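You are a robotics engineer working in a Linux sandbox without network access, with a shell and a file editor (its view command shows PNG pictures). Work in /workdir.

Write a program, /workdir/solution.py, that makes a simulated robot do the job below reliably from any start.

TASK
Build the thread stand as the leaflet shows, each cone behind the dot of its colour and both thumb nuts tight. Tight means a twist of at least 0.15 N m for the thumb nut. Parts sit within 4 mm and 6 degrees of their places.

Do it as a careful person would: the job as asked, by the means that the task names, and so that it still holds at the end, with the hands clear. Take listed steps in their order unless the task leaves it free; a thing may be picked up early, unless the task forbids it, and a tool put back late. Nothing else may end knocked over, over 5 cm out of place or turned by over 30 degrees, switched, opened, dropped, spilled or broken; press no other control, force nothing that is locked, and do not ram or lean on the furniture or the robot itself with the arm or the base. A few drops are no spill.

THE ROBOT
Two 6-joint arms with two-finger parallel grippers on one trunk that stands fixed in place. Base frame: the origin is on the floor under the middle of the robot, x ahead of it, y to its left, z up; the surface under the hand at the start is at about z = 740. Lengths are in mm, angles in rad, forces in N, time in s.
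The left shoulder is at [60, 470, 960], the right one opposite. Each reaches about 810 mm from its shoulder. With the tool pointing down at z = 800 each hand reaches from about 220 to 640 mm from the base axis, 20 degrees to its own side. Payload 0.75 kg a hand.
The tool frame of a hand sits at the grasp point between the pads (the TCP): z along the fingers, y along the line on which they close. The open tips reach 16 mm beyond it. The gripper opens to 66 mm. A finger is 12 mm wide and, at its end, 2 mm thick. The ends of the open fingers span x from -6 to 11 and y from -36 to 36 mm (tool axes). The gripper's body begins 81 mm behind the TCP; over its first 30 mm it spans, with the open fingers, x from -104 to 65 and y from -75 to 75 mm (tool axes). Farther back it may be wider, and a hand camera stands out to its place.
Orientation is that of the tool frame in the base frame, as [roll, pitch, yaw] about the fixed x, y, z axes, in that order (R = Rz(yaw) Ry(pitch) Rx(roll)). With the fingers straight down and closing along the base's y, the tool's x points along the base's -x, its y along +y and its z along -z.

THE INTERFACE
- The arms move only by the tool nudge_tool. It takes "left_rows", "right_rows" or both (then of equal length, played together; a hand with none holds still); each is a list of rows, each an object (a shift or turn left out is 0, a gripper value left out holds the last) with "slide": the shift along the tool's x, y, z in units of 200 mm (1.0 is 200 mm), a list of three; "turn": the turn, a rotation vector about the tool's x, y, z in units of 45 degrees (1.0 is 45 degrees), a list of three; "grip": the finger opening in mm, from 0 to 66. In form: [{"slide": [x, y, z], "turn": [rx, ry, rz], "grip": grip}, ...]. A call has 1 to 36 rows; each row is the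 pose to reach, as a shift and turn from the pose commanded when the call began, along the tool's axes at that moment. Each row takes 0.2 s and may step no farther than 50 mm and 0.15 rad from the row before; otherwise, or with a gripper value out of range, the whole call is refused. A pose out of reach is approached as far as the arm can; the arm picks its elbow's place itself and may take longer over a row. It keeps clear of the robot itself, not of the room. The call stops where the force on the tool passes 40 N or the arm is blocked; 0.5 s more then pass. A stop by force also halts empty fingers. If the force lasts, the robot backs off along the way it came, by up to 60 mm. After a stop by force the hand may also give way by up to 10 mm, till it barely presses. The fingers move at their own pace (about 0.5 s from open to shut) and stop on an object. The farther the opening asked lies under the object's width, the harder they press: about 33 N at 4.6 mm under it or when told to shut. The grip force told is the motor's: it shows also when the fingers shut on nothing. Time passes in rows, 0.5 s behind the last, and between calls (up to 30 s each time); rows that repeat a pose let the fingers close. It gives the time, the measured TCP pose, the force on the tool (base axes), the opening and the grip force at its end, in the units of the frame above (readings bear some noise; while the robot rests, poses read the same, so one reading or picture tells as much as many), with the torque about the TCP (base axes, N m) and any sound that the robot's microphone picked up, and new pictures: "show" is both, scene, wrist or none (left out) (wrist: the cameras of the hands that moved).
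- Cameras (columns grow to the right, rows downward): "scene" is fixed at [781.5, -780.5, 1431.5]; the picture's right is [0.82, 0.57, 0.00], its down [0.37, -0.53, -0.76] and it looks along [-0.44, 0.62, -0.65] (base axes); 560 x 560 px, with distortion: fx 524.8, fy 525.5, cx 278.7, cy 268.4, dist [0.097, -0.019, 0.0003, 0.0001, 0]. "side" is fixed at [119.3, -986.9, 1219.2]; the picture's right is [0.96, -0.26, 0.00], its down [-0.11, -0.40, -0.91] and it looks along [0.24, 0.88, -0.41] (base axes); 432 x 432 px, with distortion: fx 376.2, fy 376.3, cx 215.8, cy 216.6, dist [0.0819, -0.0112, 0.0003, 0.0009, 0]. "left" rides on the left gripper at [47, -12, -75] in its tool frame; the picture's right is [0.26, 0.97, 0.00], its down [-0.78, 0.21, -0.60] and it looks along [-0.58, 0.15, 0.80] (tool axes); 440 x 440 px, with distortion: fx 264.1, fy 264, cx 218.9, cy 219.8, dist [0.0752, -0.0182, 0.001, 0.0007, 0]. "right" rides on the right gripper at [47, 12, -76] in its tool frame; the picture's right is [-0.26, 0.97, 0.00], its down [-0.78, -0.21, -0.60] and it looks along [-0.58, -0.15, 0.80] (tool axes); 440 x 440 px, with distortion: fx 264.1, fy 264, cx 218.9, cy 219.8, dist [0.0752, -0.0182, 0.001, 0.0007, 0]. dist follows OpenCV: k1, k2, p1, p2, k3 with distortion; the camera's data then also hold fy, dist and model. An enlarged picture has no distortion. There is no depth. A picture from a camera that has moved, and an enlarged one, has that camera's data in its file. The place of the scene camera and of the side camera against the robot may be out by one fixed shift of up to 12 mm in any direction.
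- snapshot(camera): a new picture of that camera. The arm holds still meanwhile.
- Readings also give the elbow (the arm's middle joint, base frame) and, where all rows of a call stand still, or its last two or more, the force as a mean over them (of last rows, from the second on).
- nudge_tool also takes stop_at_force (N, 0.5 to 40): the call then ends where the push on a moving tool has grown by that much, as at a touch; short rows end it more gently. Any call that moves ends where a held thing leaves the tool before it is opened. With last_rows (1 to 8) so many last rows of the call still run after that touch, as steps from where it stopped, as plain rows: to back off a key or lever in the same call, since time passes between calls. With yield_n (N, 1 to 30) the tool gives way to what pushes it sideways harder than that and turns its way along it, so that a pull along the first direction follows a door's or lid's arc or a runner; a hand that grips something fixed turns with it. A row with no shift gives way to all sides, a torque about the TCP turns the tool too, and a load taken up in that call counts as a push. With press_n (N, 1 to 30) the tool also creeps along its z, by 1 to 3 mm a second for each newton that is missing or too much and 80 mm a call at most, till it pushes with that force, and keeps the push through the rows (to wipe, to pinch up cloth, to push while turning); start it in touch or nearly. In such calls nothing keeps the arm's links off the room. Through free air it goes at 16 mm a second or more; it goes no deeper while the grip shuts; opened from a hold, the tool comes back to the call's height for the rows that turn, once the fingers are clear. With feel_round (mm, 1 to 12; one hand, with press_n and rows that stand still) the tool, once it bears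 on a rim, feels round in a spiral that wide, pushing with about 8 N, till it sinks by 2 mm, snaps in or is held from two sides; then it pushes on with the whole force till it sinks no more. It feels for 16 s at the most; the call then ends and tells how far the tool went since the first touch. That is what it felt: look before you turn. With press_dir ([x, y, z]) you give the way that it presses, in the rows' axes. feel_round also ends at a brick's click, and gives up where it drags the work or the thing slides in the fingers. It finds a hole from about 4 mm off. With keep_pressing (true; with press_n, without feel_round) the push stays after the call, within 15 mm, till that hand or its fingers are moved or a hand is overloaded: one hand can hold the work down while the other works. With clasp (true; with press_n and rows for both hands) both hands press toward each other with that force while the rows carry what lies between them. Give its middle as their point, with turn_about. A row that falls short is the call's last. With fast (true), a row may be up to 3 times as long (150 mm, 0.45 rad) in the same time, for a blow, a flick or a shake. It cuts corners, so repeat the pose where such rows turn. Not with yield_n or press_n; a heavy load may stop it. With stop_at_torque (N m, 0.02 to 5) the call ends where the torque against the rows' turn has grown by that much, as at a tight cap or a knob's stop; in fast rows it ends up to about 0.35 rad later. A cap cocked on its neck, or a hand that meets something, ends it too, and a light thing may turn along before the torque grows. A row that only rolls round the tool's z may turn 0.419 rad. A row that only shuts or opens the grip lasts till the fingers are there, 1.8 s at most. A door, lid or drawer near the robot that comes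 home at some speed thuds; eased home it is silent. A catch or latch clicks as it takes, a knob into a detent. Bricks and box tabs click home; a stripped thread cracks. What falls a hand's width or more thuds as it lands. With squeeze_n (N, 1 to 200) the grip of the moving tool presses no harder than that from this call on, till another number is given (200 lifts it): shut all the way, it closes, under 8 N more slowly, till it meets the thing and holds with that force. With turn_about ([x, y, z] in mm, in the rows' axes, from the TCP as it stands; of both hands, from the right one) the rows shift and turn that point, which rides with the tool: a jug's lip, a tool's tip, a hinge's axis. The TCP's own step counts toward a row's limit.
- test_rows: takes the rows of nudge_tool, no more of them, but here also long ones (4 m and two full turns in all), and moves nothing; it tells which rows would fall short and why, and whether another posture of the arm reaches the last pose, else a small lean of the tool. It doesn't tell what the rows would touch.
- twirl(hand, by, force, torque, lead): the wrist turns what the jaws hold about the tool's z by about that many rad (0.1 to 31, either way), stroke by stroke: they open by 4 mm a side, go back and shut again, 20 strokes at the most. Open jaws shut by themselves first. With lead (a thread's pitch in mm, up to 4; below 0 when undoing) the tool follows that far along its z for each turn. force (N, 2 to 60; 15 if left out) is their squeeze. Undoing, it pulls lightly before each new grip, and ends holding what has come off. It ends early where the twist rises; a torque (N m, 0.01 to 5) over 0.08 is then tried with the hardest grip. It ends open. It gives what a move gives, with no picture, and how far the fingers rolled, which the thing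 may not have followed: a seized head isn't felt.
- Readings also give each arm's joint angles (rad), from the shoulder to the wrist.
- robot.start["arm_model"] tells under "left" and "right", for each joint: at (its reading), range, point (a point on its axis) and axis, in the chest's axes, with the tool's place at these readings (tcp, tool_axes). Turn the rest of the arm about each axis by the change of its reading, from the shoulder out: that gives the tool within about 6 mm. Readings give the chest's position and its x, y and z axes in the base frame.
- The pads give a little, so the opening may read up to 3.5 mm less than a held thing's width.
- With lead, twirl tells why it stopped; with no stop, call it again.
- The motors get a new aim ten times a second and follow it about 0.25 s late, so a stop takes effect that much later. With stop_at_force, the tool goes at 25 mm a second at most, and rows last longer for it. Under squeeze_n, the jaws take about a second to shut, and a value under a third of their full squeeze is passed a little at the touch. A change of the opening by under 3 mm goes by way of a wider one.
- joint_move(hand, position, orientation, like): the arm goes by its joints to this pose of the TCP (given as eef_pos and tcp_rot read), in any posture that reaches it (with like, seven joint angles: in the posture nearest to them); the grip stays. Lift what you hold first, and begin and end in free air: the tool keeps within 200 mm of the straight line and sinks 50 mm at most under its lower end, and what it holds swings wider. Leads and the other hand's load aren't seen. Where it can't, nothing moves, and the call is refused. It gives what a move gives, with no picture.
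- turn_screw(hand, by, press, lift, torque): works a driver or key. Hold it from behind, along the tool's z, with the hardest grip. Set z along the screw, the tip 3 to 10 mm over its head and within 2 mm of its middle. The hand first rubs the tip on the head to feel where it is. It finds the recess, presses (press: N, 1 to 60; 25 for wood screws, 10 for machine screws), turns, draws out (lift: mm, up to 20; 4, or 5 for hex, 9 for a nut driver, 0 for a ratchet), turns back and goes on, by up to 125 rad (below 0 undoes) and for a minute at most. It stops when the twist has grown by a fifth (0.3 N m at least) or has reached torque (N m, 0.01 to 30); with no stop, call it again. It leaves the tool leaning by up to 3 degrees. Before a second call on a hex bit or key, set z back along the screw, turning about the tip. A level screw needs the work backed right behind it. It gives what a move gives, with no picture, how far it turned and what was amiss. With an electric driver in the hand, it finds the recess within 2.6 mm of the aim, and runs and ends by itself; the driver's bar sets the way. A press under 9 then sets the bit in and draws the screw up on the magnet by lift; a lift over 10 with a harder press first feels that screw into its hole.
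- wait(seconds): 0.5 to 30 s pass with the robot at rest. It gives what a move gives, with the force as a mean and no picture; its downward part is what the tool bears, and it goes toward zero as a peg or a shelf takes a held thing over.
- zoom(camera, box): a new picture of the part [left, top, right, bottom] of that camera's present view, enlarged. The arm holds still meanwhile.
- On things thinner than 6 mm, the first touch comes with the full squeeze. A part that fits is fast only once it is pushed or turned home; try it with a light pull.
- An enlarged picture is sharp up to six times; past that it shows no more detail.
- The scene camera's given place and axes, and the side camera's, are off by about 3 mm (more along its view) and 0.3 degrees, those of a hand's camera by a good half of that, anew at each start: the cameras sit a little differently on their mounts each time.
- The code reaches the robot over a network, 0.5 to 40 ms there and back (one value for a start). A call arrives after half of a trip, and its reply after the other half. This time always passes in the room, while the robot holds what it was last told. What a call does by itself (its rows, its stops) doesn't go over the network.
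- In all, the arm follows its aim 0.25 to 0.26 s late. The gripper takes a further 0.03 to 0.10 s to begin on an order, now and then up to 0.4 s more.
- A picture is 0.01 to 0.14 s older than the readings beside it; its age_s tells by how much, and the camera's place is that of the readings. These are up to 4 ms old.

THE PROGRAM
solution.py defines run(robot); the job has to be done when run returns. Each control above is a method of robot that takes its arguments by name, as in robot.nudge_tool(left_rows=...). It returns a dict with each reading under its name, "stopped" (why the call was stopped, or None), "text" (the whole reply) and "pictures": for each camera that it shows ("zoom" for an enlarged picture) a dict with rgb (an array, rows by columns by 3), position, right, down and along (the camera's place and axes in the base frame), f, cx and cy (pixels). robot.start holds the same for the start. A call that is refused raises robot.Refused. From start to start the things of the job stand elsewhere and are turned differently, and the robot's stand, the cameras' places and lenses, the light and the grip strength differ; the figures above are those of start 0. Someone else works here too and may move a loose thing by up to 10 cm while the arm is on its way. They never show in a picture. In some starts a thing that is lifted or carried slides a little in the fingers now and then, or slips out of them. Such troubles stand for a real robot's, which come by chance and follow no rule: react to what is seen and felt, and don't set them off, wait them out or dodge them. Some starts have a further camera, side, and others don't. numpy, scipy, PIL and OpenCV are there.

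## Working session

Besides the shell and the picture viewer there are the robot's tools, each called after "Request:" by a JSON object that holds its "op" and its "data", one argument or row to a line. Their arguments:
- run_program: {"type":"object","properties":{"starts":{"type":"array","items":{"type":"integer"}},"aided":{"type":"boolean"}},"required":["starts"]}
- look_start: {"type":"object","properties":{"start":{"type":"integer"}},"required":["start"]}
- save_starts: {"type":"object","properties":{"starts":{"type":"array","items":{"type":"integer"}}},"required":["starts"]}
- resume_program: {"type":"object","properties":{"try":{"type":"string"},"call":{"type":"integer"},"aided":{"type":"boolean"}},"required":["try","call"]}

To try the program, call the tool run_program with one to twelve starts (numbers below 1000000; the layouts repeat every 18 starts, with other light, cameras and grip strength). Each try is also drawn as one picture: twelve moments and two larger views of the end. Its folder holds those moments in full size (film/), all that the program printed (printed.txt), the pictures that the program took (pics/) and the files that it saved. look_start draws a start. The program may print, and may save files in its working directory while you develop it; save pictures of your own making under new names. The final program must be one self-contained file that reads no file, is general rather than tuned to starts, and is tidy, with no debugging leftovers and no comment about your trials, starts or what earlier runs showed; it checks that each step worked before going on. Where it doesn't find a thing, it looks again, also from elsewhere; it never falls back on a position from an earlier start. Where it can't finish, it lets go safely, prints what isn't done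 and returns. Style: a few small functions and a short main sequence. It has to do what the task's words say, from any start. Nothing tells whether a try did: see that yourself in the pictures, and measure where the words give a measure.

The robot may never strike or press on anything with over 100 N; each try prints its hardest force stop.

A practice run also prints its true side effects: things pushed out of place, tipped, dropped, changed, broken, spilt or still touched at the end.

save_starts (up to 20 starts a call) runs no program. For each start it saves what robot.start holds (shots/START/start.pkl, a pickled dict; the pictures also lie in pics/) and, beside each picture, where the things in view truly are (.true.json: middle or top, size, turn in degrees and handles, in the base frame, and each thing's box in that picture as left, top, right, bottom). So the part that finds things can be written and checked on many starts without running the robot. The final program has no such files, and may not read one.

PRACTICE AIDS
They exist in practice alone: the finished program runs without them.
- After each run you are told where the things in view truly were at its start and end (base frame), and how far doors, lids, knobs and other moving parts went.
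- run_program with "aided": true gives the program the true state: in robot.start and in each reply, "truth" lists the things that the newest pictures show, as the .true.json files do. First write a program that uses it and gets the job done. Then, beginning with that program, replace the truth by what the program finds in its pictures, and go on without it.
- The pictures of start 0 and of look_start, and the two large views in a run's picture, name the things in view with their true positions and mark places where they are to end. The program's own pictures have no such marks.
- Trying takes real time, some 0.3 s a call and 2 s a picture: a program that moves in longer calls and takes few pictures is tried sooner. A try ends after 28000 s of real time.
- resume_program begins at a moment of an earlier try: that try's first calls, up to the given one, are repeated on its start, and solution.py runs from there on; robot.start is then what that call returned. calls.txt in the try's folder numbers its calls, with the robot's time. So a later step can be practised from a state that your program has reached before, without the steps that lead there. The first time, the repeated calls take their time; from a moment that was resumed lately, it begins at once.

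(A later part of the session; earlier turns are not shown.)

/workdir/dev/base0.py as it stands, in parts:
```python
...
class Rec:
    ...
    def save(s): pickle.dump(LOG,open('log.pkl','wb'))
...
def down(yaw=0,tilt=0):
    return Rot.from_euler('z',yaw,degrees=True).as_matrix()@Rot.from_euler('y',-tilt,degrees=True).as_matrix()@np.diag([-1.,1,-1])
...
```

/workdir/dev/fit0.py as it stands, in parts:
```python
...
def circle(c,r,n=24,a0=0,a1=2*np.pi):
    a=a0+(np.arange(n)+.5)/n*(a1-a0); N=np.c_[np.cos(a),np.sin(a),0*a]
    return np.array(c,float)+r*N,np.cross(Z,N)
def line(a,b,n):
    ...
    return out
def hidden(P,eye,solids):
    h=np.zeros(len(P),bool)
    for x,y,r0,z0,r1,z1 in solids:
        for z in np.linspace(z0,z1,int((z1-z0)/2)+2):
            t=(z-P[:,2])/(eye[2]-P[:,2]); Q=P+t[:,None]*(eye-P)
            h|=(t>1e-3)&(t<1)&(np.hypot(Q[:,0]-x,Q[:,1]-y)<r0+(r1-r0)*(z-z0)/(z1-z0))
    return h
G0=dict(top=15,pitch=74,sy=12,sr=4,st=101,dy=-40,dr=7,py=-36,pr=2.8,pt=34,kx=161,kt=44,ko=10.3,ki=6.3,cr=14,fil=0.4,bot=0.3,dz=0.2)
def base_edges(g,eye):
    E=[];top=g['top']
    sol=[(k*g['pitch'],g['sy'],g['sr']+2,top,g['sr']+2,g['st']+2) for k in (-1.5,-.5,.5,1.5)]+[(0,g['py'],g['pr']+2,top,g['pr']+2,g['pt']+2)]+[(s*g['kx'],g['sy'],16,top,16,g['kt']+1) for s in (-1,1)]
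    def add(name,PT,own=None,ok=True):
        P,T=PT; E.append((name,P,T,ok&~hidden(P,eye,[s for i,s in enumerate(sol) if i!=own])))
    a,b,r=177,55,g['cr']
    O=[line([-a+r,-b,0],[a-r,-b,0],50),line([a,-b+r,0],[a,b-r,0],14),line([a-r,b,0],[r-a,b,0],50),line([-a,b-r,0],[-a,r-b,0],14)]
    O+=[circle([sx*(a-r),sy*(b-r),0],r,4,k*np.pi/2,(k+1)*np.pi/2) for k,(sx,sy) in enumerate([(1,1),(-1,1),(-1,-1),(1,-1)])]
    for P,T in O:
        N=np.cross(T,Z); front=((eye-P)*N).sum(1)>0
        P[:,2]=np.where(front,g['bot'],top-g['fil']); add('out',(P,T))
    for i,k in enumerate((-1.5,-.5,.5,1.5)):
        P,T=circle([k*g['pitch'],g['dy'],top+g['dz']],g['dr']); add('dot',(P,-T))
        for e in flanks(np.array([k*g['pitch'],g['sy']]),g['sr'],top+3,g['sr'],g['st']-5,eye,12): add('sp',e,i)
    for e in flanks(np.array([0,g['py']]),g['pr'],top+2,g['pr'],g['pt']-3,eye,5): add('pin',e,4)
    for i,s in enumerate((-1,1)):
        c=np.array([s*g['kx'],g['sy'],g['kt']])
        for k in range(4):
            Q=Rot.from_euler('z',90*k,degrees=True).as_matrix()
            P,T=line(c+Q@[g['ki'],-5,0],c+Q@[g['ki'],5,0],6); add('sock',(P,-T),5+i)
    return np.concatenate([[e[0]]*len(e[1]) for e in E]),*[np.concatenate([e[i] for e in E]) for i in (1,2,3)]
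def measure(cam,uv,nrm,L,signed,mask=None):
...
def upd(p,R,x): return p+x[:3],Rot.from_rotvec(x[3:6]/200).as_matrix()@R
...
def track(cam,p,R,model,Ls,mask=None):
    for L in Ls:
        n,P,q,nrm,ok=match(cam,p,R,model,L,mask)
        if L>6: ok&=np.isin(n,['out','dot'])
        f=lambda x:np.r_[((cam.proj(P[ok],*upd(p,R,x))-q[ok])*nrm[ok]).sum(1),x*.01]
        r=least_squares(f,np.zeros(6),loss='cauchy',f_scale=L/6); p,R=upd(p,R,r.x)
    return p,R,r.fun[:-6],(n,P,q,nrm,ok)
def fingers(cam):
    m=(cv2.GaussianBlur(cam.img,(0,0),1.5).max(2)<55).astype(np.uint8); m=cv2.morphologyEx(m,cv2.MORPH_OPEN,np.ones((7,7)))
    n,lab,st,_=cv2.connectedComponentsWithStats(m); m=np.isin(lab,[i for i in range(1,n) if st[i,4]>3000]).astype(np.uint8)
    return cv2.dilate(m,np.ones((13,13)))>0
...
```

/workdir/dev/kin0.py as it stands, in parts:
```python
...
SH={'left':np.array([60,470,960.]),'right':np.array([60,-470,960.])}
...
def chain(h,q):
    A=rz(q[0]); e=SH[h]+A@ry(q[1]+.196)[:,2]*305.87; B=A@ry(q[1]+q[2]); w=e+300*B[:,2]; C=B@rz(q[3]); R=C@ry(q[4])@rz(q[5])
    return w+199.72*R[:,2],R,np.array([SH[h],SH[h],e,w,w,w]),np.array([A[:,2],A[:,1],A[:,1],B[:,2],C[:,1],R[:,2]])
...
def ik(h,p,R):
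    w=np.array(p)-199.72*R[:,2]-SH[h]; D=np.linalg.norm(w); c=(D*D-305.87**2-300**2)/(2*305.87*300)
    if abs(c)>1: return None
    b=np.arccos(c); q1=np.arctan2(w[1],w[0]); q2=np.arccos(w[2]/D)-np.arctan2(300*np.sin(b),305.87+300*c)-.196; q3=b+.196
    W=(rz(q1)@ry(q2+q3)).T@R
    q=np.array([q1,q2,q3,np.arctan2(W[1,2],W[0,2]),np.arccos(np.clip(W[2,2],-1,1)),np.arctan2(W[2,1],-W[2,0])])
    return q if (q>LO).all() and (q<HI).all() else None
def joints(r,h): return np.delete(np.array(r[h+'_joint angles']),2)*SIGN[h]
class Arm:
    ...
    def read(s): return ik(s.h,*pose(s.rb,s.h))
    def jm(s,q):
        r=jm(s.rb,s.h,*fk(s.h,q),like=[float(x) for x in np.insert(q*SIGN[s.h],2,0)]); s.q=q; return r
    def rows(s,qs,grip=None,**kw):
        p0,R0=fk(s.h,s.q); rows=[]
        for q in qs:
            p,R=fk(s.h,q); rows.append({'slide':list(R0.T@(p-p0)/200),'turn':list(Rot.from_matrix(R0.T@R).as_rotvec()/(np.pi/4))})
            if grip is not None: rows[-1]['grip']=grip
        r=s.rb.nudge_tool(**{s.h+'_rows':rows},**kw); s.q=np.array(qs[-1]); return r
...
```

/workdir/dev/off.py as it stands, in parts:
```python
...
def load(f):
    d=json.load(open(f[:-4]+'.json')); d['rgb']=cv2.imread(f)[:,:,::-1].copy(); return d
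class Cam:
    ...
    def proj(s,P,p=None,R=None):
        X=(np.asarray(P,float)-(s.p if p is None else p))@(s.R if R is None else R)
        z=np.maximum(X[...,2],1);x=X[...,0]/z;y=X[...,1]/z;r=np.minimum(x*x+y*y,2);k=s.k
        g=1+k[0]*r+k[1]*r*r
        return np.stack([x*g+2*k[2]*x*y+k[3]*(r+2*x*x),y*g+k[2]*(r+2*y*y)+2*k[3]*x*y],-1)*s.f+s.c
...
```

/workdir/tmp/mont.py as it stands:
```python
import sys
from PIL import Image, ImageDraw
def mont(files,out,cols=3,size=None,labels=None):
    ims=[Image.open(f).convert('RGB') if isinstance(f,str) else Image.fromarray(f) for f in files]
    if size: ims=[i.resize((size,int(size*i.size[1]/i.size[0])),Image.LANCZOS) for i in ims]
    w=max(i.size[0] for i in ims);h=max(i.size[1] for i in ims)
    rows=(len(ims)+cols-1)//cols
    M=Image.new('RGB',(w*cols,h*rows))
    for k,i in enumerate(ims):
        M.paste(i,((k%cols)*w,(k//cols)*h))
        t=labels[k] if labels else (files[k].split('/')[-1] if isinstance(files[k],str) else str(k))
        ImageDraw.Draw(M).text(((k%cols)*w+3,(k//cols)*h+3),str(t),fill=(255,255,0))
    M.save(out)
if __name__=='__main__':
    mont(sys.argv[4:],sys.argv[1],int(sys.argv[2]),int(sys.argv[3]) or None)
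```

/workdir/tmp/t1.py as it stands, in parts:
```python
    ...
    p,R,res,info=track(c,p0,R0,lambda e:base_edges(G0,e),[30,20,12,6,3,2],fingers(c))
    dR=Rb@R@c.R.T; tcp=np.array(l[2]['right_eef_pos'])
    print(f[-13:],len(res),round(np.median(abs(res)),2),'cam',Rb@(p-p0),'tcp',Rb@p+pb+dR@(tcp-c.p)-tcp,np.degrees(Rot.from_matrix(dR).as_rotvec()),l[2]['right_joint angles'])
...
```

Request:
{"op": "run_program", "data": {
  "starts": [0,4,9],
  "aided": true
}}

```text
start 0: the program ran to its end; ended at 78 s after 60 calls; force stops 0; side effects: none; picture: runs/004_start0/film.png
truly, at the start (base frame, mm): thread stand base middle [381.0, 11.0, 790.0], turned -102.0 degrees; cone dish middle [489.0, -505.0, 749.0], turned 79.0 degrees; cone holder middle [248.0, 303.0, 766.0], turned -91.0 degrees; yellow overlock cone middle [490.0, 394.0, 802.0], turned -112.0 degrees; cone dish middle [252.0, -263.0, 755.0], turned -90.0 degrees; cone holder middle [250.0, 413.0, 766.0], turned -91.0 degrees; green overlock cone middle [487.0, 298.0, 802.0], turned -91.0 degrees; cone dish middle [353.0, -284.0, 755.0], turned 41.0 degrees; cone holder middle [316.0, 272.0, 766.0], turned 66.0 degrees; red overlock cone middle [402.0, 410.0, 802.0], turned -91.0 degrees; cone dish middle [595.0, -387.0, 749.0], turned -104.0 degrees; cone holder middle [321.0, 377.0, 766.0], turned 168.0 degrees; blue overlock cone middle [399.0, 300.0, 802.0], turned -91.0 degrees; thread guide bar middle [215.0, 14.0, 764.0], turned -92.0 degrees; square post middle [478.0, -268.0, 856.0], turned -90.0 degrees; square post middle [478.0, -368.0, 856.0], turned -90.0 degrees
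truly, at the end (base frame, mm): thread stand base middle [381.0, 11.0, 790.0], turned -102.0 degrees; cone dish middle [489.0, -505.0, 749.0], turned 79.0 degrees; cone holder middle [248.0, 303.0, 766.0], turned -91.0 degrees; yellow overlock cone middle [490.0, 394.0, 802.0], turned -112.0 degrees; cone dish middle [252.0, -263.0, 755.0], turned -90.0 degrees; cone holder middle [250.0, 413.0, 766.0], turned -91.0 degrees; green overlock cone middle [487.0, 298.0, 802.0], turned -91.0 degrees; cone dish middle [353.0, -284.0, 755.0], turned 41.0 degrees; cone holder middle [316.0, 272.0, 766.0], turned 66.0 degrees; red overlock cone middle [402.0, 410.0, 802.0], turned -91.0 degrees; cone dish middle [595.0, -387.0, 749.0], turned -104.0 degrees; cone holder middle [321.0, 377.0, 766.0], turned 168.0 degrees; blue overlock cone middle [399.0, 300.0, 802.0], turned -91.0 degrees; thread guide bar middle [215.0, 14.0, 764.0], turned -92.0 degrees; square post middle [478.0, -268.0, 856.0], turned -90.0 degrees; square post middle [478.0, -368.0, 856.0], turned -90.0 degrees
  0.54  0.2 ]
right None [ 0.21  1.09 -0.05  0.46  0.17 -0.31]
right None [-0.02  0.78  0.27 -0.3  -0.14  0.04]
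right None [ 0.31  2.13 -1.29  0.04  1.51  0.24]
right None [ 0.19 -0.32  1.17  0.25 -0.09 -0.44]
right None [ 0.04  0.43  0.45  0.23 -0.03 -0.45]
right None [0.09 1.98 0.18 0.11 0.48 0.21]
right None [-0.11  0.34  0.79  0.23 -0.25 -0.52]
right None [-0.27  0.75 -0.9   0.63  0.4  -0.24]
right None [-0.26  2.06 -0.64 -0.29  0.47 -0.58]
right None [ 0.17  0.08  1.13 -0.54 -0.6   0.13]
right None [ 0.85  1.47  0.45  0.92 -0.1  -0.49]
right None [-0.13 -0.03  1.13 -0.02 -0.36  0.15]
right None [-0.08  0.26  0.55 -0.23 -0.04 -0.32]
right None [-0.17  0.45  0.88 -0.3  -0.43  0.18]
right None [ 0.21  2.15  0.1  -0.13  0.2  -0.41]
right None [ 0.11  0.37  1.13 -0.43 -0.73  0.17]
right None [ 0.02  2.33 -0.01  0.24  0.28 -0.54]
right None [-0.06  1.94  0.47 -0.08 -0.55  0.28]
right None [-0.13  0.03  1.32 -0.54  0.57 -0.32]
right None [-0.33  2.12  0.09  0.12  0.17 -0.63]
right None [-0.2   1.94  0.63 -0.01  0.13 -0.7 ]
right None [ 0.35 -0.03  1.23  0.02  0.08  0.21]
right None [-0.06  0.33  0.93  0.08 -0.33  0.37]
right None [-0.15  0.54  0.61  0.17 -0.3  -0.08]
right None [-0.56  2.89 -2.32  0.03  1.92 -0.33]
left None [ 0.09  1.63  0.13  1.23  0.54 -0.29]
left None [-0.16  0.12  1.11 -0.65 -0.24  0.23]
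left None [-0.35  1.8  -0.65  0.7   0.93 -0.47]
left None [-0.06  0.32  0.66 -0.26 -0.02 -0.22]
left None [-0.01  0.4   0.78  0.36  0.03 -0.25]
left None [ 0.06  1.74  1.48 -0.27 -0.69  0.08]
left None [ 0.2   1.76  0.22  0.47  0.2  -0.57]
left None [ 0.04  1.81 -0.27 -0.02  0.2  -0.39]
left None [ 0.14  0.54 -0.2   0.69  0.59  0.26]
left None [ 0.04  0.28  1.02 -0.67 -0.6  -0.29]
left None [ 0.45  1.99 -0.59  0.31  0.57  0.71]
left None [ 0.35  1.6  -0.41 -0.24  0.67  0.6 ]
left None [ 0.27 -0.11  1.22  0.22 -0.63 -0.18]
left None [-0.1   0.5   0.68 -0.11 -0.39 -0.02]
left None [ 0.02  0.72 -0.65 -0.43  0.66 -0.24]
left None [-0.08  1.71  0.9   0.25 -0.29 -0.45]
left None [ 0.22  1.91  0.38  0.05 -0.15  0.27]
left None [-0.01  2.58 -0.62 -0.22  0.71 -0.05]
left None [-0.04  2.29 -0.34  0.29 -0.07  0.08]
left None [ 0.16  0.75  0.31 -0.35  0.42 -0.21]
left None [ 0.02  2.04  0.05  0.19  0.19 -0.42]
left None [-0.06  1.98 -0.27  0.22 -0.07  0.26]
left None [ 0.21  1.94  0.29 -0.09  0.05 -0.08]
left None [ 0.18  0.05  0.54  0.27 -0.57 -0.02]
left None [-0.13  0.19  1.1   0.34 -0.2  -0.06]
left None [-0.3   0.17  0.9  -0.58  0.4   0.37]
147.47400164604187

start 4: the program crashed; ended at 1 s after 1 calls; force stops 0; side effects: none; picture: runs/004_start4/film.png
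truly, at the start (base frame, mm): thread stand base middle [438.0, 75.0, 790.0], turned -90.0 degrees; cone dish middle [302.0, -323.0, 755.0], turned -90.0 degrees; cone holder middle [498.0, 592.0, 760.0], turned 162.0 degrees; yellow overlock cone middle [528.0, 443.0, 802.0], turned -90.0 degrees; cone dish middle [302.0, -213.0, 755.0], turned -90.0 degrees; cone holder middle [394.0, 535.0, 760.0], turned 91.0 degrees; green overlock cone middle [528.0, 333.0, 802.0], turned -90.0 degrees; cone dish middle [399.0, -323.0, 755.0], turned -90.0 degrees; cone holder middle [311.0, 304.0, 766.0], turned -45.0 degrees; red overlock cone middle [440.0, 443.0, 802.0], turned -90.0 degrees; cone dish middle [624.0, -320.0, 749.0], turned -51.0 degrees; cone holder middle [652.0, 398.0, 760.0], turned -144.0 degrees; blue overlock cone middle [437.0, 304.0, 802.0], turned 167.0 degrees; thread guide bar middle [298.0, 64.0, 764.0], turned -96.0 degrees; square post middle [528.0, -218.0, 856.0], turned -90.0 degrees; square post middle [528.0, -318.0, 856.0], turned -90.0 degrees
truly, at the end (base frame, mm): thread stand base middle [438.0, 75.0, 790.0], turned -90.0 degrees; cone dish middle [302.0, -323.0, 755.0], turned -90.0 degrees; cone holder middle [498.0, 592.0, 760.0], turned 162.0 degrees; yellow overlock cone middle [528.0, 443.0, 802.0], turned -90.0 degrees; cone dish middle [302.0, -213.0, 755.0], turned -90.0 degrees; cone holder middle [394.0, 535.0, 760.0], turned 91.0 degrees; green overlock cone middle [528.0, 333.0, 802.0], turned -90.0 degrees; cone dish middle [399.0, -323.0, 755.0], turned -90.0 degrees; cone holder middle [311.0, 304.0, 766.0], turned -45.0 degrees; red overlock cone middle [440.0, 443.0, 802.0], turned -90.0 degrees; cone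 dish middle [624.0, -320.0, 749.0], turned -51.0 degrees; cone holder middle [652.0, 398.0, 760.0], turned -144.0 degrees; blue overlock cone middle [437.0, 304.0, 802.0], turned 167.0 degrees; thread guide bar middle [298.0, 64.0, 764.0], turned -96.0 degrees; square post middle [528.0, -218.0, 856.0], turned -90.0 degrees; square post middle [528.0, -318.0, 856.0], turned -90.0 degrees
2.0565602779388428
Traceback (most recent call last):
  File "solution.py", line 73, in run
    A[o].jm(ik(o,[250,-s*430,1080],down(0))); a=A[h]; a.jm(ik(h,[330,B[1]+s*60,1020],down(-s*45)))
                                                      ~~~~^^^^^^^^^^^^^^^^^^^^^^^^^^^^^^^^^^^^^^^^
  File "solution.py", line 53, in jm
    r=jm(s.rb,s.h,*fk(s.h,q),like=[float(x) for x in np.insert(q*SIGN[s.h],2,0)]); s.q=q; return r
                   ~~^^^^^^^
  File "solution.py", line 40, in fk
    def fk(h,q): return chain(h,q)[:2]
                        ~~~~~^^^^^
  File "solution.py", line 38, in chain
    A=rz(q[0]); e=SH[h]+A@ry(q[1]+.196)[:,2]*305.87; B=A@ry(q[1]+q[2]); w=e+300*B[:,2]; C=B@rz(q[3]); R=C@ry(q[4])@rz(q[5])
         ~^^^
TypeError: 'NoneType' object is not subscriptable

start 9: the program ran to its end; ended at 74 s after 60 calls; force stops 0; side effects: none; picture: runs/004_start9/film.png
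truly, at the start (base frame, mm): thread stand base middle [375.0, 3.0, 790.0], turned 99.0 degrees; cone dish middle [316.0, -381.0, 755.0], turned -42.0 degrees; cone holder middle [238.0, 283.0, 766.0], turned -90.0 degrees; yellow overlock cone middle [478.0, 393.0, 802.0], turned -90.0 degrees; cone dish middle [252.0, -263.0, 755.0], turned -90.0 degrees; cone holder middle [316.0, 395.0, 766.0], turned -177.0 degrees; green overlock cone middle [478.0, 283.0, 802.0], turned -90.0 degrees; cone dish middle [609.0, -438.0, 749.0], turned 112.0 degrees; cone holder middle [400.0, 486.0, 760.0], turned -112.0 degrees; red overlock cone middle [390.0, 393.0, 802.0], turned -90.0 degrees; cone dish middle [349.0, -263.0, 755.0], turned -90.0 degrees; cone holder middle [576.0, 364.0, 760.0], turned -175.0 degrees; blue overlock cone middle [390.0, 283.0, 802.0], turned -90.0 degrees; thread guide bar middle [229.0, 20.0, 764.0], turned -87.0 degrees; square post middle [478.0, -268.0, 856.0], turned -90.0 degrees; square post middle [478.0, -368.0, 856.0], turned -90.0 degrees
truly, at the end (base frame, mm): thread stand base middle [375.0, 3.0, 790.0], turned 99.0 degrees; cone dish middle [316.0, -381.0, 755.0], turned -42.0 degrees; cone holder middle [238.0, 283.0, 766.0], turned -90.0 degrees; yellow overlock cone middle [478.0, 393.0, 802.0], turned -90.0 degrees; cone dish middle [252.0, -263.0, 755.0], turned -90.0 degrees; cone holder middle [316.0, 395.0, 766.0], turned -177.0 degrees; green overlock cone middle [478.0, 283.0, 802.0], turned -90.0 degrees; cone dish middle [609.0, -438.0, 749.0], turned 112.0 degrees; cone holder middle [400.0, 486.0, 760.0], turned -112.0 degrees; red overlock cone middle [390.0, 393.0, 802.0], turned -90.0 degrees; cone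 dish middle [349.0, -263.0, 755.0], turned -90.0 degrees; cone holder middle [576.0, 364.0, 760.0], turned -175.0 degrees; blue overlock cone middle [390.0, 283.0, 802.0], turned -90.0 degrees; thread guide bar middle [229.0, 20.0, 764.0], turned -87.0 degrees; square post middle [478.0, -268.0, 856.0], turned -90.0 degrees; square post middle [478.0, -368.0, 856.0], turned -90.0 degrees
  0.72  0.02]
right None [ 0.38  2.09 -0.26  1.14  0.21 -0.59]
right None [-0.03  1.85 -0.09 -0.39  0.39  0.57]
right None [ 0.12  0.26  0.98 -0.23 -0.32 -0.19]
right None [ 0.05  1.9  -0.07 -0.11  0.05 -0.28]
right None [-0.1   0.12  1.11  0.64 -0.34  0.11]
right None [-0.28  2.43 -0.85 -0.24  1.01 -0.11]
right None [ 0.26 -0.76  3.48  0.45 -1.56  0.82]
right None [ 0.06  1.81 -0.31 -0.27  0.44 -0.19]
right None [-0.01  0.14  1.1   0.07 -0.34  0.33]
right None [ 0.04 -0.25  1.88 -0.63 -0.67 -0.34]
right None [ 0.22  1.89 -0.35  0.28  0.69  0.34]
right None [ 0.26  0.08  1.19 -0.09 -0.29 -0.35]
right None [ 0.62  1.91 -0.21  0.45  0.36  0.18]
right None [-0.13  0.58  0.41 -0.37  0.08 -0.19]
right None [-0.01  1.95 -0.2   0.37  0.3   0.08]
right None [-0.15  0.12  1.02 -0.61 -0.31 -0.18]
right None [ 0.38 -0.47  2.69  0.16 -1.32 -0.23]
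right None [ 0.42  2.05 -0.01  0.52  0.15 -0.4 ]
right None [-0.03  2.24 -0.14 -0.35  0.44  0.03]
right None [ 0.07  2.06 -0.06 -0.71  0.22  0.68]
right None [ 0.16  0.12  1.33  0.29 -0.65  0.05]
right None [ 0.13  1.15 -0.55 -0.39  0.64 -0.21]
right None [ 0.24  2.17  0.42 -0.56 -0.09  0.23]
right None [-0.31  2.24 -0.25  0.5  -0.42 -0.37]
right None [-0.2   0.49 -0.05  0.24  0.48 -0.62]
left None [-0.2   0.09  1.01  0.44  0.38 -0.13]
left None [ 0.26  2.11 -0.2   0.35  0.52  0.47]
left None [ 0.05  0.11  1.18 -0.37 -0.66 -0.32]
left None [-0.46  2.01 -0.27 -0.63  0.48  0.36]
left None [ 0.29  0.28  0.91  0.43 -0.23 -0.41]
left None [ 0.43  0.03  1.42  0.76 -0.75  0.25]
left None [-0.12  2.51 -0.37 -0.3   0.41 -0.37]
left None [ 0.08  2.25 -0.95  0.17  0.99  0.  ]
left None [-0.15  0.65  0.24  0.43  0.21  0.09]
left None [ 0.13  1.85  0.26 -0.52 -0.48 -0.41]
left None [-0.12  1.89  0.06  0.04  0.45 -0.33]
left None [0.07 0.42 0.02 0.07 0.07 0.1 ]
left None [ 0.09  1.79 -0.08 -0.28  0.21 -0.26]
left None [ 0.13  0.06  1.17 -0.61 -0.11 -0.17]
left None [-0.28  1.59 -0.02  0.41  0.26  0.01]
left None [-0.14 -0.31  1.96 -0.64 -1.   -0.56]
left None [-0.19  2.01  0.18  0.16  0.24 -0.42]
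left None [-0.36  0.33  1.18 -0.08 -0.86  0.14]
left None [-0.26  0.63 -0.33 -0.21  0.57 -0.27]
left None [-0.38  0.97 -0.15 -0.46  0.29  0.05]
left None [ 0.2   2.19 -0.6   0.85  0.46 -0.85]
left None [-0.15  0.77  0.24 -0.1   0.3  -0.12]
left None [-0.26  2.04 -0.07  0.22 -0.22  0.29]
left None [ 0.26  1.95 -0.09  0.91  0.46 -0.37]
left None [-0.19  0.27  1.   -0.34  0.05 -0.58]
left None [-0.06  0.02  1.57  0.21 -0.13 -0.28]
146.07379531860352
```

```bash
cd /workdir; ls runs; tail -qn1 runs/00[456]*/printed.txt
```

```text
002_start2
003_start0
004_start0
004_start4
004_start9
147.47400164604187
TypeError: 'NoneType' object is not subscriptable
146.07379531860352
```

```bash
cd /workdir; cat > tmp/t2.py <<'E'
import sys; sys.path.insert(0,'dev')
from fit0 import *
exec(open('dev/kin0.py').read())
V=[]
for run,yaw,pb in (('003_start0',-102,[381,11,740.]),('004_start0',-102,[381,11,740.]),('004_start9',99,[375,3,740.])):
  Rb=Rot.from_euler('z',yaw,degrees=True).as_matrix(); pb=np.array(pb); LG=pickle.load(open(f'runs/{run}/log.pkl','rb'))
  for h in ('right','left'):
    L=[(l,LG[max(i-1,0)]) for i,l in enumerate(LG) if h in l[2]['pictures']]
    for (l,lp),f in zip(L,sorted(glob.glob(f'runs/{run}/pics/*{h}.png'))):
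        c=Cam(load(f)); p0=(c.p-pb)@Rb; R0=Rb.T@c.R; m=fingers(c)
        p,R,res,info=track(c,p0,R0,lambda e:base_edges(G0,e),[36,30,20,12,6,3,2],m)
        if len(res)>170 and np.median(abs(res))<.5: V.append(dict(f=f,c=c,p=p,R=R,m=m,h=h,run=run,Rb=Rb,pb=pb,r=l[2],rp=lp[2]))
        else: print('bad',f,len(res),np.median(abs(res)))
g=dict(G0); K=[k for k in g if k not in ('st','dz')]
for it in range(5):
    H=np.eye(len(K))*.1; b=np.zeros(len(K)); RS={}
    for v in V:
        c=v['c']; v['p'],v['R'],res,(n,P,q,nrm,ok)=track(c,v['p'],v['R'],lambda e:base_edges(g,e),[2.5],v['m'])
        f=lambda P,x:((c.proj(P[ok],*upd(v['p'],v['R'],x))-q[ok])*nrm[ok]).sum(1)
        r0=f(P,np.zeros(6)); Jx=np.array([(f(P,np.eye(6)[i]*.01)-r0)/.01 for i in range(6)]).T
        Jg=np.array([(f(base_edges({**g,k:g[k]+.01},v['p'])[1],np.zeros(6))-f(base_edges(g,v['p'])[1],np.zeros(6)))/.01 for k in K]).T
        w=1/np.sqrt(1+(r0/.3)**2)*(abs(Jg).max(1)<20); Jx*=w[:,None];Jg*=w[:,None]; Jg-=Jx@np.linalg.lstsq(Jx,Jg,rcond=None)[0]
        H+=Jg.T@Jg; b+=Jg.T@(r0*w); v['H']=Jx.T@Jx
        for k in set(n[ok]): RS.setdefault(k,[]).extend(r0[n[ok]==k])
    d=-np.linalg.solve(H,b)
    for k,x in zip(K,d): g[k]+=x
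print({k:round(float(x),2) for k,x in g.items()},{str(k):round(float(np.median(np.abs(x))),3) for k,x in RS.items()},len(V))
for v in V: v['cp'],v['cR']=v['c'].p,v['c'].R; del v['c'],v['m']
pickle.dump(V,open('tmp/V.pkl','wb'))
E
time python3 tmp/t2.py
```

```text
Still running in the background as job /tmp/bash_jobs.1000/69354a1051e8 (pid 1239).
```

```bash
cat /tmp/bash_jobs.1000/69354a1051e8/stdout; top -bn1 | head -12
```

```text
top - 13:47:19 up 27 min,  0 users,  load average: 1.00, 0.89, 0.50
Tasks: 82 total, 2 running, 80 sleep, 0 d-sleep, 0 stopped, 0 zombie
%Cpu(s): 51.2 us,  0.0 sy,  0.0 ni, 46.3 id,  2.4 wa,  0.0 hi,  0.0 si,  0.0 st 
MiB Mem :   3984.7 total,   3396.5 free,    661.0 used,    101.8 buff/cache     
MiB Swap:      0.0 total,      0.0 free,      0.0 used.   3323.7 avail Mem 

  PID USER      PR  NI    VIRT    RES    SHR S  %CPU  %MEM     TIME+ COMMAND
 1242 agent     20   0  993768 486736  59404 R  99.1  11.9   9:46.13 python3.13
    1 root      10 -10   65340  13188  10128 S   5.0   0.3   0:04.70 process_a+
    2 root      20   0       0      0      0 S   0.0   0.0   0:00.00 kthreadd
    3 root      20   0       0      0      0 S   0.0   0.0   0:00.00 pool_work+
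    4 root       0 -20       0      0      0 I   0.0   0.0   0:00.00 kworker/R+
```

```bash
cd /workdir; kill -- -$(cat /tmp/bash_jobs.1000/69354a1051e8/pid); python3 - <<'E'
s=open('dev/fit0.py').read()
a=s.index('def hidden'); b=s.index('G0=')
s=s[:a]+'''def hidden(P,eye,solids):
    x,y,r0,z0,r1,z1=np.array(solids,float).T; D=eye-P; dz=D[:,2:]+1e-9
    ta,tb=(z0-P[:,2:])/dz,(z1-P[:,2:])/dz; lo=np.maximum(np.minimum(ta,tb),1e-3); hi=np.minimum(np.maximum(ta,tb),1)
    k=(r1-r0)/(z1-z0); ra=r0+k*(P[:,2:]-z0); rb=k*dz; ax=P[:,:1]-x; ay=P[:,1:2]-y
    A=D[:,:1]**2+D[:,1:2]**2-rb*rb; B=ax*D[:,:1]+ay*D[:,1:2]-ra*rb; C=ax*ax+ay*ay-ra*ra
    g=lambda t:(A*t+2*B)*t+C
    return (lo<hi)&(np.minimum(np.minimum(g(lo),g(hi)),g(np.clip(-B/np.maximum(A,1e-9),lo,hi)))<0)
'''+s[b:]
s=s.replace("P,T=PT; E.append((name,P,T,ok&~hidden(P,eye,[s for i,s in enumerate(sol) if i!=own])))","P,T=PT; E.append((name,P,T,np.full(len(P),-1 if own is None else own)))")
s=s.replace("    return np.concatenate([[e[0]]*len(e[1]) for e in E]),*[np.concatenate([e[i] for e in E]) for i in (1,2,3)]","""    P,T,own=[np.concatenate([e[i] for e in E]) for i in (1,2,3)]
    return np.concatenate([[e[0]]*len(e[1]) for e in E]),P,T,~(hidden(P,eye,sol)&(own[:,None]!=np.arange(len(sol)))).any(1)""")
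s=s.replace("np.cross(Z,N)","N[:,[1,0,2]]*[-1,1,0]").replace("N=np.cross(T,Z)","N=T[:,[1,0,2]]*[1,-1,0]")
open('dev/fit0.py','w').write(s)
E
export OPENBLAS_NUM_THREADS=1; time timeout 500 python3 -u tmp/t2.py
```

```text
bad runs/003_start0/pics/083_right.png 138 0.10041414481249823
bad runs/004_start0/pics/055_left.png 56 0.1451106452987509
bad runs/004_start9/pics/000_left.png 147 0.3291176798743953
bad runs/004_start9/pics/044_left.png 88 0.16454857778501264
bad runs/004_start9/pics/045_left.png 120 0.43833307291934187
{'top': 13.5, 'pitch': 73.06, 'sy': 10.99, 'sr': 3.89, 'st': 101.0, 'dy': -40.09, 'dr': 7.24, 'py': -37.15, 'pr': 2.58, 'pt': 33.49, 'kx': 160.17, 'kt': 43.07, 'ko': 10.3, 'ki': 6.38, 'cr': 14.44, 'fil': 1.13, 'bot': 2.23, 'dz': 0.2} {'dot': 0.095, 'sock': 0.139, 'pin': 0.146, 'sp': 0.122, 'out': 0.079} 118
real	0m42.196s
user	0m42.048s
sys	0m0.591s
```

```bash
cd /workdir; cat > tmp/t3.py <<'E'
import sys; sys.path.insert(0,'dev')
from fit0 import *
exec(open('dev/kin0.py').read())
V=pickle.load(open('tmp/V.pkl','rb'))
def skew(v): return np.array([[0,-v[2],v[1]],[v[2],0,-v[0]],[-v[1],v[0],0]])
def prep(v):
    h=v['h'];r=v['r']; p=np.array(r[h+'_eef_pos']);R=Rot.from_euler('xyz',r[h+'_tcp_rot']).as_matrix(); q=ik(h,p,R)
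    _,_,O,A=chain(h,q); cp=v['cp']
    y=np.r_[v['Rb']@v['p']+v['pb']-cp,200*Rot.from_matrix(v['Rb']@v['R']@v['cR'].T).as_rotvec()]
    B=np.kron(np.eye(2),v['Rb']); C=B@np.linalg.inv(v['H'])@B.T*.5**2+np.eye(6)*.15**2
    tw=lambda o,a:np.r_[np.cross(a,cp-o),200*a]*np.pi/180
    J=np.array([tw(o,a) for o,a in zip(O,A)]).T
    ms=[(.8,(O[1]+O[2]*2)/3,1),(.85,(O[2]+O[3])/2,2),(.9,p+R@[-12,0,-105],5)]
    tau=np.array([sum(np.cross(c-O[i],[0,0,-9.81e-3*m])@A[i] for m,c,k in ms if k>=i) for i in range(6)])
    dq=q-joints(v['rp'],h)
    F={'off':J,'cam':np.c_[np.r_[R,0*R],np.array([tw(cp,a) for a in R.T]).T],'world':np.c_[np.eye(6)[:,:3],tw(v['pb'],Z)],
       'tilt':np.array([tw(O[0],a) for a in np.eye(3)[:2]]).T,'sag':(J*tau)[:,1:],'gsign':(J*np.tanh(tau/.03))[:,3:],'msign':J*np.sign(dq),'gain':J*(q-[.9,.5,1.2,0,1.4,0]),'sin':J[:,5:]*np.sin(q[5]),'cos':J[:,5:]*np.cos(q[5]),
       'len':np.array([np.r_[(O[2]-O[1])/306,0,0,0],np.r_[A[3],0,0,0]]).T}
    return dict(y=y,W=np.linalg.cholesky(np.linalg.inv(C)).T,F=F,q=q,tau=tau,J=J,dq=dq,d=p-cp)
PR=dict(off=2,cam=np.array([2,2,2,.2,.2,.2]),world=np.array([3,3,3,.5]),tilt=.3,sag=1,gsign=.5,msign=.5,gain=1,len=2,sin=1,cos=1)
if __name__=='__main__':
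 for st in ('start0','start9'):
  for h in ('right','left'):
    D=[prep(v) for v in V if v['h']==h and st in v['run']]; print('=====',st,h,len(D))
    for keys in (['off','cam','world'],['off','cam','world','sag'],['off','cam','world','sag','gsign'],['off','cam','world','sag','gsign','msign'],list(PR)):
        A=[np.hstack([d['F'][k]*PR[k] for k in keys]) for d in D]; M=np.vstack([d['W']@a for d,a in zip(D,A)]); y=np.concatenate([d['W']@d['y'] for d in D])
        x=np.linalg.solve(M.T@M+np.eye(M.shape[1]),M.T@y); E=np.array([d['y']-a@x for d,a in zip(D,A)])
        print(keys[-1],'chi',np.std(y-M@x).round(2),np.std(E,0))
        if keys[-1] in ('msign','cos'):
            i=0;s=''
            for k in keys: n=D[0]['F'][k].shape[1]; s+=f' {k}{x[i:i+n]*PR[k]}'; i+=n
            print('   ',s)
E
python3 tmp/t3.py
```

```text
===== start0 right 40
world chi 1.77 [0.65 0.54 0.44 0.37 0.52 0.41]
sag chi 1.72 [0.64 0.54 0.43 0.34 0.49 0.41]
gsign chi 1.69 [0.64 0.53 0.43 0.34 0.49 0.4 ]
msign chi 1.49 [0.64 0.48 0.4  0.33 0.49 0.27]
     off[ 0.85  0.58 -1.28 -1.09 -1.22  1.3 ] cam[-1.02  0.34  0.28 -0.06 -0.05 -0.01] world[-3.71 -2.57 -1.23 -0.41] sag[-0.02  0.16  0.54  0.18  0.01] gsign[-0.06 -0.02  0.1 ] msign[-0.02 -0.02 -0.05 -0.04 -0.05 -0.07]
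cos chi 1.43 [0.59 0.48 0.38 0.31 0.48 0.24]
     off[ 0.83  0.38 -1.41 -1.18 -1.13  1.23] cam[-0.82  0.39 -0.58 -0.05 -0.04 -0.01] world[-2.7  -0.73 -1.53 -0.46] tilt[-0.18  0.29] sag[-0.03  0.16  0.07  0.21  0.02] gsign[-0.05 -0.02  0.15] msign[-0.02 -0.01 -0.04 -0.03 -0.05 -0.08] gain[-0.    0.2   0.15 -0.22  0.05 -0.  ] len[-1.3  -1.25] sin[0.06] cos[0.02]
===== start0 left 27
world chi 2.22 [0.58 0.67 0.72 0.58 0.34 0.6 ]
sag chi 2.16 [0.52 0.64 0.66 0.54 0.32 0.58]
gsign chi 2.1 [0.54 0.68 0.68 0.55 0.33 0.54]
msign chi 1.89 [0.52 0.62 0.63 0.5  0.34 0.49]
     off[ 0.75 -0.1  -0.71 -1.71  2.58 -1.3 ] cam[-0.9  -0.52  1.97  0.15  0.19  0.01] world[ 3.58 -1.04 -2.71 -0.59] sag[-0.    0.08  0.65  0.13 -0.08] gsign[-0.06  0.   -0.68] msign[-0.03 -0.03 -0.05 -0.07 -0.04 -0.04]
cos chi 1.44 [0.44 0.65 0.48 0.45 0.32 0.31]
     off[ 0.49  0.72 -1.44 -1.37  2.55 -1.24] cam[-0.89 -0.5   2.73  0.16  0.32  0.01] world[ 1.2   1.35 -1.99 -0.45] tilt[-0.41  0.2 ] sag[-0.03  0.18 -0.56  0.35  0.01] gsign[ 0.01 -0.05  0.12] msign[-0.02 -0.04 -0.05 -0.06 -0.05 -0.04] gain[-0.14 -0.21 -0.19 -0.77 -0.19  0.1 ] len[2.52 0.34] sin[-0.05] cos[-0.]
===== start9 right 27
world chi 5.39 [7.12 1.26 6.85 0.82 5.96 0.4 ]
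sag chi 5.35 [7.05 1.34 6.82 0.84 5.94 0.39]
gsign chi 5.33 [7.04 1.35 6.82 0.85 5.96 0.38]
msign chi 5.26 [7.01 1.36 6.78 0.9  5.96 0.42]
     off[ 0.67  1.34 -1.14 -1.79 -0.36  1.43] cam[ 3.31 -0.65 -5.   -0.18 -0.14 -0.  ] world[-2.64 -1.35 -3.78 -0.36] sag[-0.06  0.12 -0.56  0.05 -0.04] gsign[ 0.07 -0.03 -0.35] msign[ 0.03 -0.04 -0.09 -0.03 -0.08 -0.05]
cos chi 4.98 [6.63 1.31 6.55 0.97 5.76 0.43]
     off[ 0.67  3.61 -2.48 -1.59 -0.28  1.5 ] cam[ 2.18 -1.03 -0.52 -0.25 -0.16  0.  ] world[-5.14 -5.91 -5.06 -0.23] tilt[ 1.06 -1.05] sag[-0.25  0.63  1.16 -2.27 -0.  ] gsign[ 0.01  0.06 -0.03] msign[-0.01 -0.03 -0.08 -0.02 -0.05 -0.09] gain[ 0.55  0.46 -0.52  0.44 -0.79  0.05] len[4.41 4.02] sin[0.04] cos[0.08]
===== start9 left 24
world chi 1.59 [0.47 0.4  0.36 0.3  0.34 0.34]
sag chi 1.51 [0.48 0.38 0.35 0.22 0.36 0.31]
gsign chi 1.48 [0.48 0.38 0.35 0.23 0.34 0.3 ]
msign chi 1.28 [0.45 0.33 0.34 0.22 0.34 0.2 ]
     off[ 0.96  0.27  0.   -3.83 -1.11  0.69] cam[ 1.97 -0.71 -1.5   0.03  0.28  0.  ] world[-2.54  4.97  0.92 -0.13] sag[-0.02 -0.06  0.23  0.08 -0.06] gsign[ 0.01  0.03 -0.51] msign[ 0.01 -0.01 -0.03 -0.05 -0.05 -0.08]
cos chi 1.23 [0.43 0.35 0.32 0.23 0.33 0.16]
     off[ 0.93  0.26 -0.24 -3.83 -1.    0.71] cam[ 2.1  -0.7  -1.78  0.02  0.28  0.  ] world[-2.89  5.39 -0.42 -0.11] tilt[0.14 0.1 ] sag[-0.04 -0.01 -0.43 -0.17  0.05] gsign[0.01 0.03 0.43] msign[ 0.01 -0.01 -0.03 -0.05 -0.05 -0.07] gain[-0.02  0.07 -0.07 -0.29 -0.12 -0.03] len[0.4  0.35] sin[0.2] cos[-0.02]
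```

```bash
cd /workdir; cat dev/base0.py dev/kin0.py > solution.py; cat >> solution.py <<'E'
def zoomat(rb,cam,P,size):
    c=rb.start['pictures'][cam]; d=np.array(P)-c['position']; z=d@c['along']; x,y=d@c['right']/z,d@c['down']/z; g=1+c['dist'][0]*(x*x+y*y)
    u,v,r=c['cx']+c['f']*x*g,c['cy']+c['f']*y*g,size/2/z*c['f']
    return rb.zoom(camera=cam,box=[float(u-r),float(v-r),float(u+r),float(v+r)])
def run(robot):
    rb=Rec(robot); np.set_printoptions(precision=2,suppress=True); t0=time.time()
    A={h:Arm(rb,h) for h in SH}; a=A['right']; l=A['left']
    try:
        l.jm(ik('left',[250,430,1080],down(0)))
        c=robot.start['pictures']['side']['position']; P=np.array([350,-450,950]); d=P-c; az=np.degrees(np.arctan2(d[1],d[0]))
        for yaw,g in ((az,66),(az,20),(az-90,20),(az-135,66),(az-180,66)):
            a.jm(ik('right',P,down(yaw))); a.rows([a.q],grip=g); zoomat(rb,'side',P+[0,0,110],300)
        a.jm(ik('right',P+[0,0,100],down(az-180,85))); zoomat(rb,'side',P+[0,0,110],300)
        def look(a,P,dist,yaw,tilt,k):
            s=-1 if a.h=='right' else 1; R=down(yaw,tilt); al=R@[-.42,s*.11,.9]; p=np.array(P)-al*dist-R@[47,-s*12,-76]
            q=ik(a.h,p,R)
            if q is None: print('no',P,yaw); return
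            a.jm(q); a.rows([a.q],grip=66,show='wrist'); r=220/k; rb.zoom(camera=a.h,box=[220-r,168-r,220+r,168+r])
        a.jm(ik('right',[300,-200,1060],down(0)))
        look(a,[323,-241,760],160,0,-20,2)
        look(a,[323,-241,760],160,-90,10,2)
        look(a,[270,-80,765],160,-90,-15,2)
        look(a,[445,-100,784],150,0,-20,4)
        look(a,[420,60,770],200,60,20,3)
        a.jm(ik('right',[400,-200,1060],down(0)))
        look(a,[528,-218,955],160,0,0,4)
        look(a,[528,-218,955],160,10,55,4)
        look(l,[288,333,775],160,0,-20,2.5)
        look(l,[288,333,775],160,-90,20,2.5)
        l.jm(ik('left',[350,330,1000],down(0)))
        look(l,[440,333,840],170,0,-15,2)
        look(l,[440,333,810],220,0,30,1.5)
    finally:
        rb.save(); print(time.time()-t0)
E
python3 - <<'E'
import sys; sys.path.insert(0,'dev')
from off import *
ims=[]
for s in (3,8):
    c=Cam(load(f'shots/{s}/pics/000_scene.png'))
    X,Y=np.meshgrid(np.arange(100,950),np.arange(800,-650,-1)); uv=c.proj(np.stack([X,Y,0*X+740],-1)).astype(np.float32)
    im=cv2.remap(c.img,uv,None,cv2.INTER_CUBIC); im[::100,::4]=255; im[::4,::100]=255; ims.append(im)
mont(ims,'tmp/a.png',2,600)
E
```

```text
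(no output)
```

Request:
{"op": "run_program", "data": {
  "starts": [2],
  "aided": true
}}

```text
start 2: the program crashed; ended at 14 s after 16 calls; force stops 0; side effects: none; picture: runs/005_start2/film.png
truly, at the start (base frame, mm): thread stand base middle [452.0, 58.0, 790.0], turned -96.0 degrees; cone dish middle [308.0, -458.0, 749.0], turned 45.0 degrees; cone holder middle [288.0, 333.0, 766.0], turned -90.0 degrees; yellow overlock cone middle [528.0, 443.0, 802.0], turned -90.0 degrees; cone dish middle [640.0, -380.0, 749.0], turned -147.0 degrees; cone holder middle [444.0, 548.0, 760.0], turned 133.0 degrees; green overlock cone middle [528.0, 333.0, 802.0], turned -90.0 degrees; cone dish middle [425.0, -317.0, 755.0], turned 111.0 degrees; cone holder middle [638.0, 348.0, 760.0], turned -1.0 degrees; red overlock cone middle [440.0, 443.0, 802.0], turned -90.0 degrees; cone dish middle [323.0, -241.0, 755.0], turned 87.0 degrees; cone holder middle [360.0, 443.0, 766.0], turned -90.0 degrees; blue overlock cone middle [440.0, 333.0, 802.0], turned -90.0 degrees; thread guide bar middle [278.0, 52.0, 764.0], turned -94.0 degrees; square post middle [528.0, -218.0, 856.0], turned -90.0 degrees; square post middle [528.0, -318.0, 856.0], turned -90.0 degrees
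truly, at the end (base frame, mm): thread stand base middle [452.0, 58.0, 790.0], turned -96.0 degrees; cone dish middle [308.0, -458.0, 749.0], turned 45.0 degrees; cone holder middle [288.0, 333.0, 766.0], turned -90.0 degrees; yellow overlock cone middle [528.0, 443.0, 802.0], turned -90.0 degrees; cone dish middle [640.0, -380.0, 749.0], turned -147.0 degrees; cone holder middle [444.0, 548.0, 760.0], turned 133.0 degrees; green overlock cone middle [528.0, 333.0, 802.0], turned -90.0 degrees; cone dish middle [425.0, -317.0, 755.0], turned 111.0 degrees; cone holder middle [638.0, 348.0, 760.0], turned -1.0 degrees; red overlock cone middle [440.0, 443.0, 802.0], turned -90.0 degrees; cone dish middle [323.0, -241.0, 755.0], turned 87.0 degrees; cone holder middle [360.0, 443.0, 766.0], turned -90.0 degrees; blue overlock cone middle [440.0, 333.0, 802.0], turned -90.0 degrees; thread guide bar middle [278.0, 52.0, 764.0], turned -94.0 degrees; square post middle [528.0, -218.0, 856.0], turned -90.0 degrees; square post middle [528.0, -318.0, 856.0], turned -90.0 degrees
15.410538911819458
Traceback (most recent call last):
  File "solution.py", line 78, in run
    a.jm(ik('right',P+[0,0,100],down(az-180,85))); zoomat(rb,'side',P+[0,0,110],300)
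    ~~~~^^^^^^^^^^^^^^^^^^^^^^^^^^^^^^^^^^^^^^^^^
  File "solution.py", line 53, in jm
    r=jm(s.rb,s.h,*fk(s.h,q),like=[float(x) for x in np.insert(q*SIGN[s.h],2,0)]); s.q=q; return r
                   ~~^^^^^^^
  File "solution.py", line 40, in fk
    def fk(h,q): return chain(h,q)[:2]
                        ~~~~~^^^^^
  File "solution.py", line 38, in chain
    A=rz(q[0]); e=SH[h]+A@ry(q[1]+.196)[:,2]*305.87; B=A@ry(q[1]+q[2]); w=e+300*B[:,2]; C=B@rz(q[3]); R=C@ry(q[4])@rz(q[5])
         ~^^^
TypeError: 'NoneType' object is not subscriptable
```

```bash
cd /workdir; ls runs/005_start2/pics/*zoom.png | tr '\n' ' '; python3 tmp/mont.py tmp/b.png 3 0 $(ls runs/005_start2/pics/*zoom.png | head -6);  python3 tmp/mont.py tmp/c.png 4 0 $(ls runs/005_start2/pics/*zoom.png | tail -n +7)
```

```text
runs/005_start2/pics/004_zoom.png runs/005_start2/pics/008_zoom.png runs/005_start2/pics/011_zoom.png runs/005_start2/pics/015_zoom.png runs/005_start2/pics/018_zoom.png Traceback (most recent call last):
  File "/workdir/tmp/mont.py", line 15, in <module>
    mont(sys.argv[4:],sys.argv[1],int(sys.argv[2]),int(sys.argv[3]) or None)
    ~~~~^^^^^^^^^^^^^^^^^^^^^^^^^^^^^^^^^^^^^^^^^^^^^^^^^^^^^^^^^^^^^^^^^^^^
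  File "/workdir/tmp/mont.py", line 6, in mont
    w=max(i.size[0] for i in ims);h=max(i.size[1] for i in ims)
ValueError: max() iterable argument is empty
```

View /workdir/tmp/b.png

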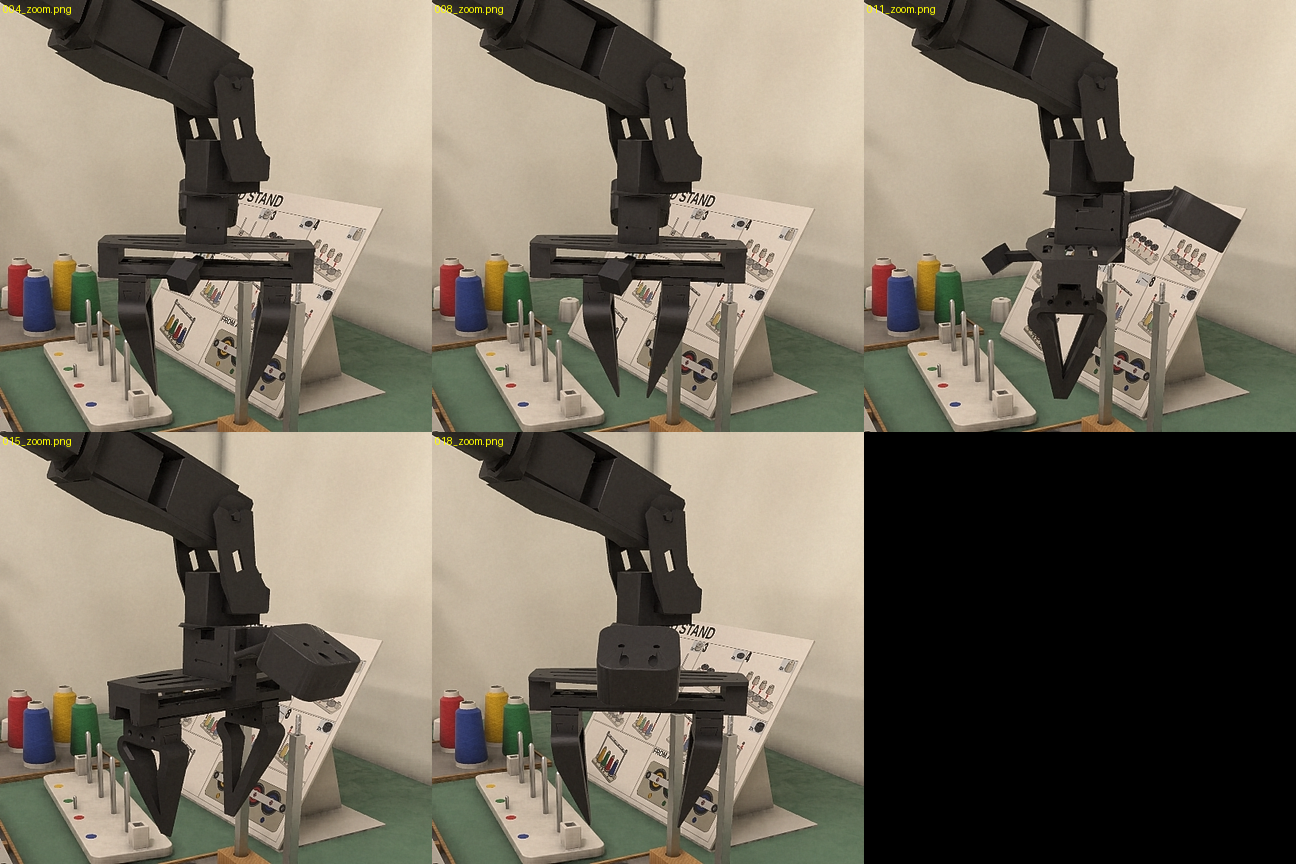

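View /workdir/tmp/c.png

```text
The path /workdir/tmp/c.png does not exist. Please provide a valid path.
```

```bash
cd /workdir; python3 - <<'E'
s=open('solution.py').read()
a=s.index("        for yaw,g in"); b=s.index("        def look")
open('solution.py','w').write(s[:a]+s[b:])
import sys; sys.path.insert(0,'dev')
from off import *
L=pickle.load(open('runs/005_start2/log.pkl','rb')); Zs=[L[i-1][2] for i,l in enumerate(L) if l[0]=='zoom']
ims=[]
for k,f,ax in ((1,'008',1),(2,'011',0)):
    c=Cam(load(f'runs/005_start2/pics/{f}_zoom.png')); r=Zs[k]; R=Rot.from_euler('xyz',r['right_tcp_rot']).as_matrix()
    X,Y=np.meshgrid(np.arange(-120,100,1/3),np.arange(-240,40,1/3)); P=np.array(r['right_eef_pos'])+X[...,None]*R[:,ax]+Y[...,None]*R[:,2]
    im=cv2.remap((255*(c.img/255)**.6).astype(np.uint8),c.proj(P).astype(np.float32),None,cv2.INTER_CUBIC); im[::60,::3]=(255,0,0); im[::3,::60]=(255,0,0); im[720]=im[:,360][0]=(0,0,255); im[:,360]=(0,0,255); ims.append(im)
mont(ims,'tmp/b.png',2)
E
```

```text
(no output)
```

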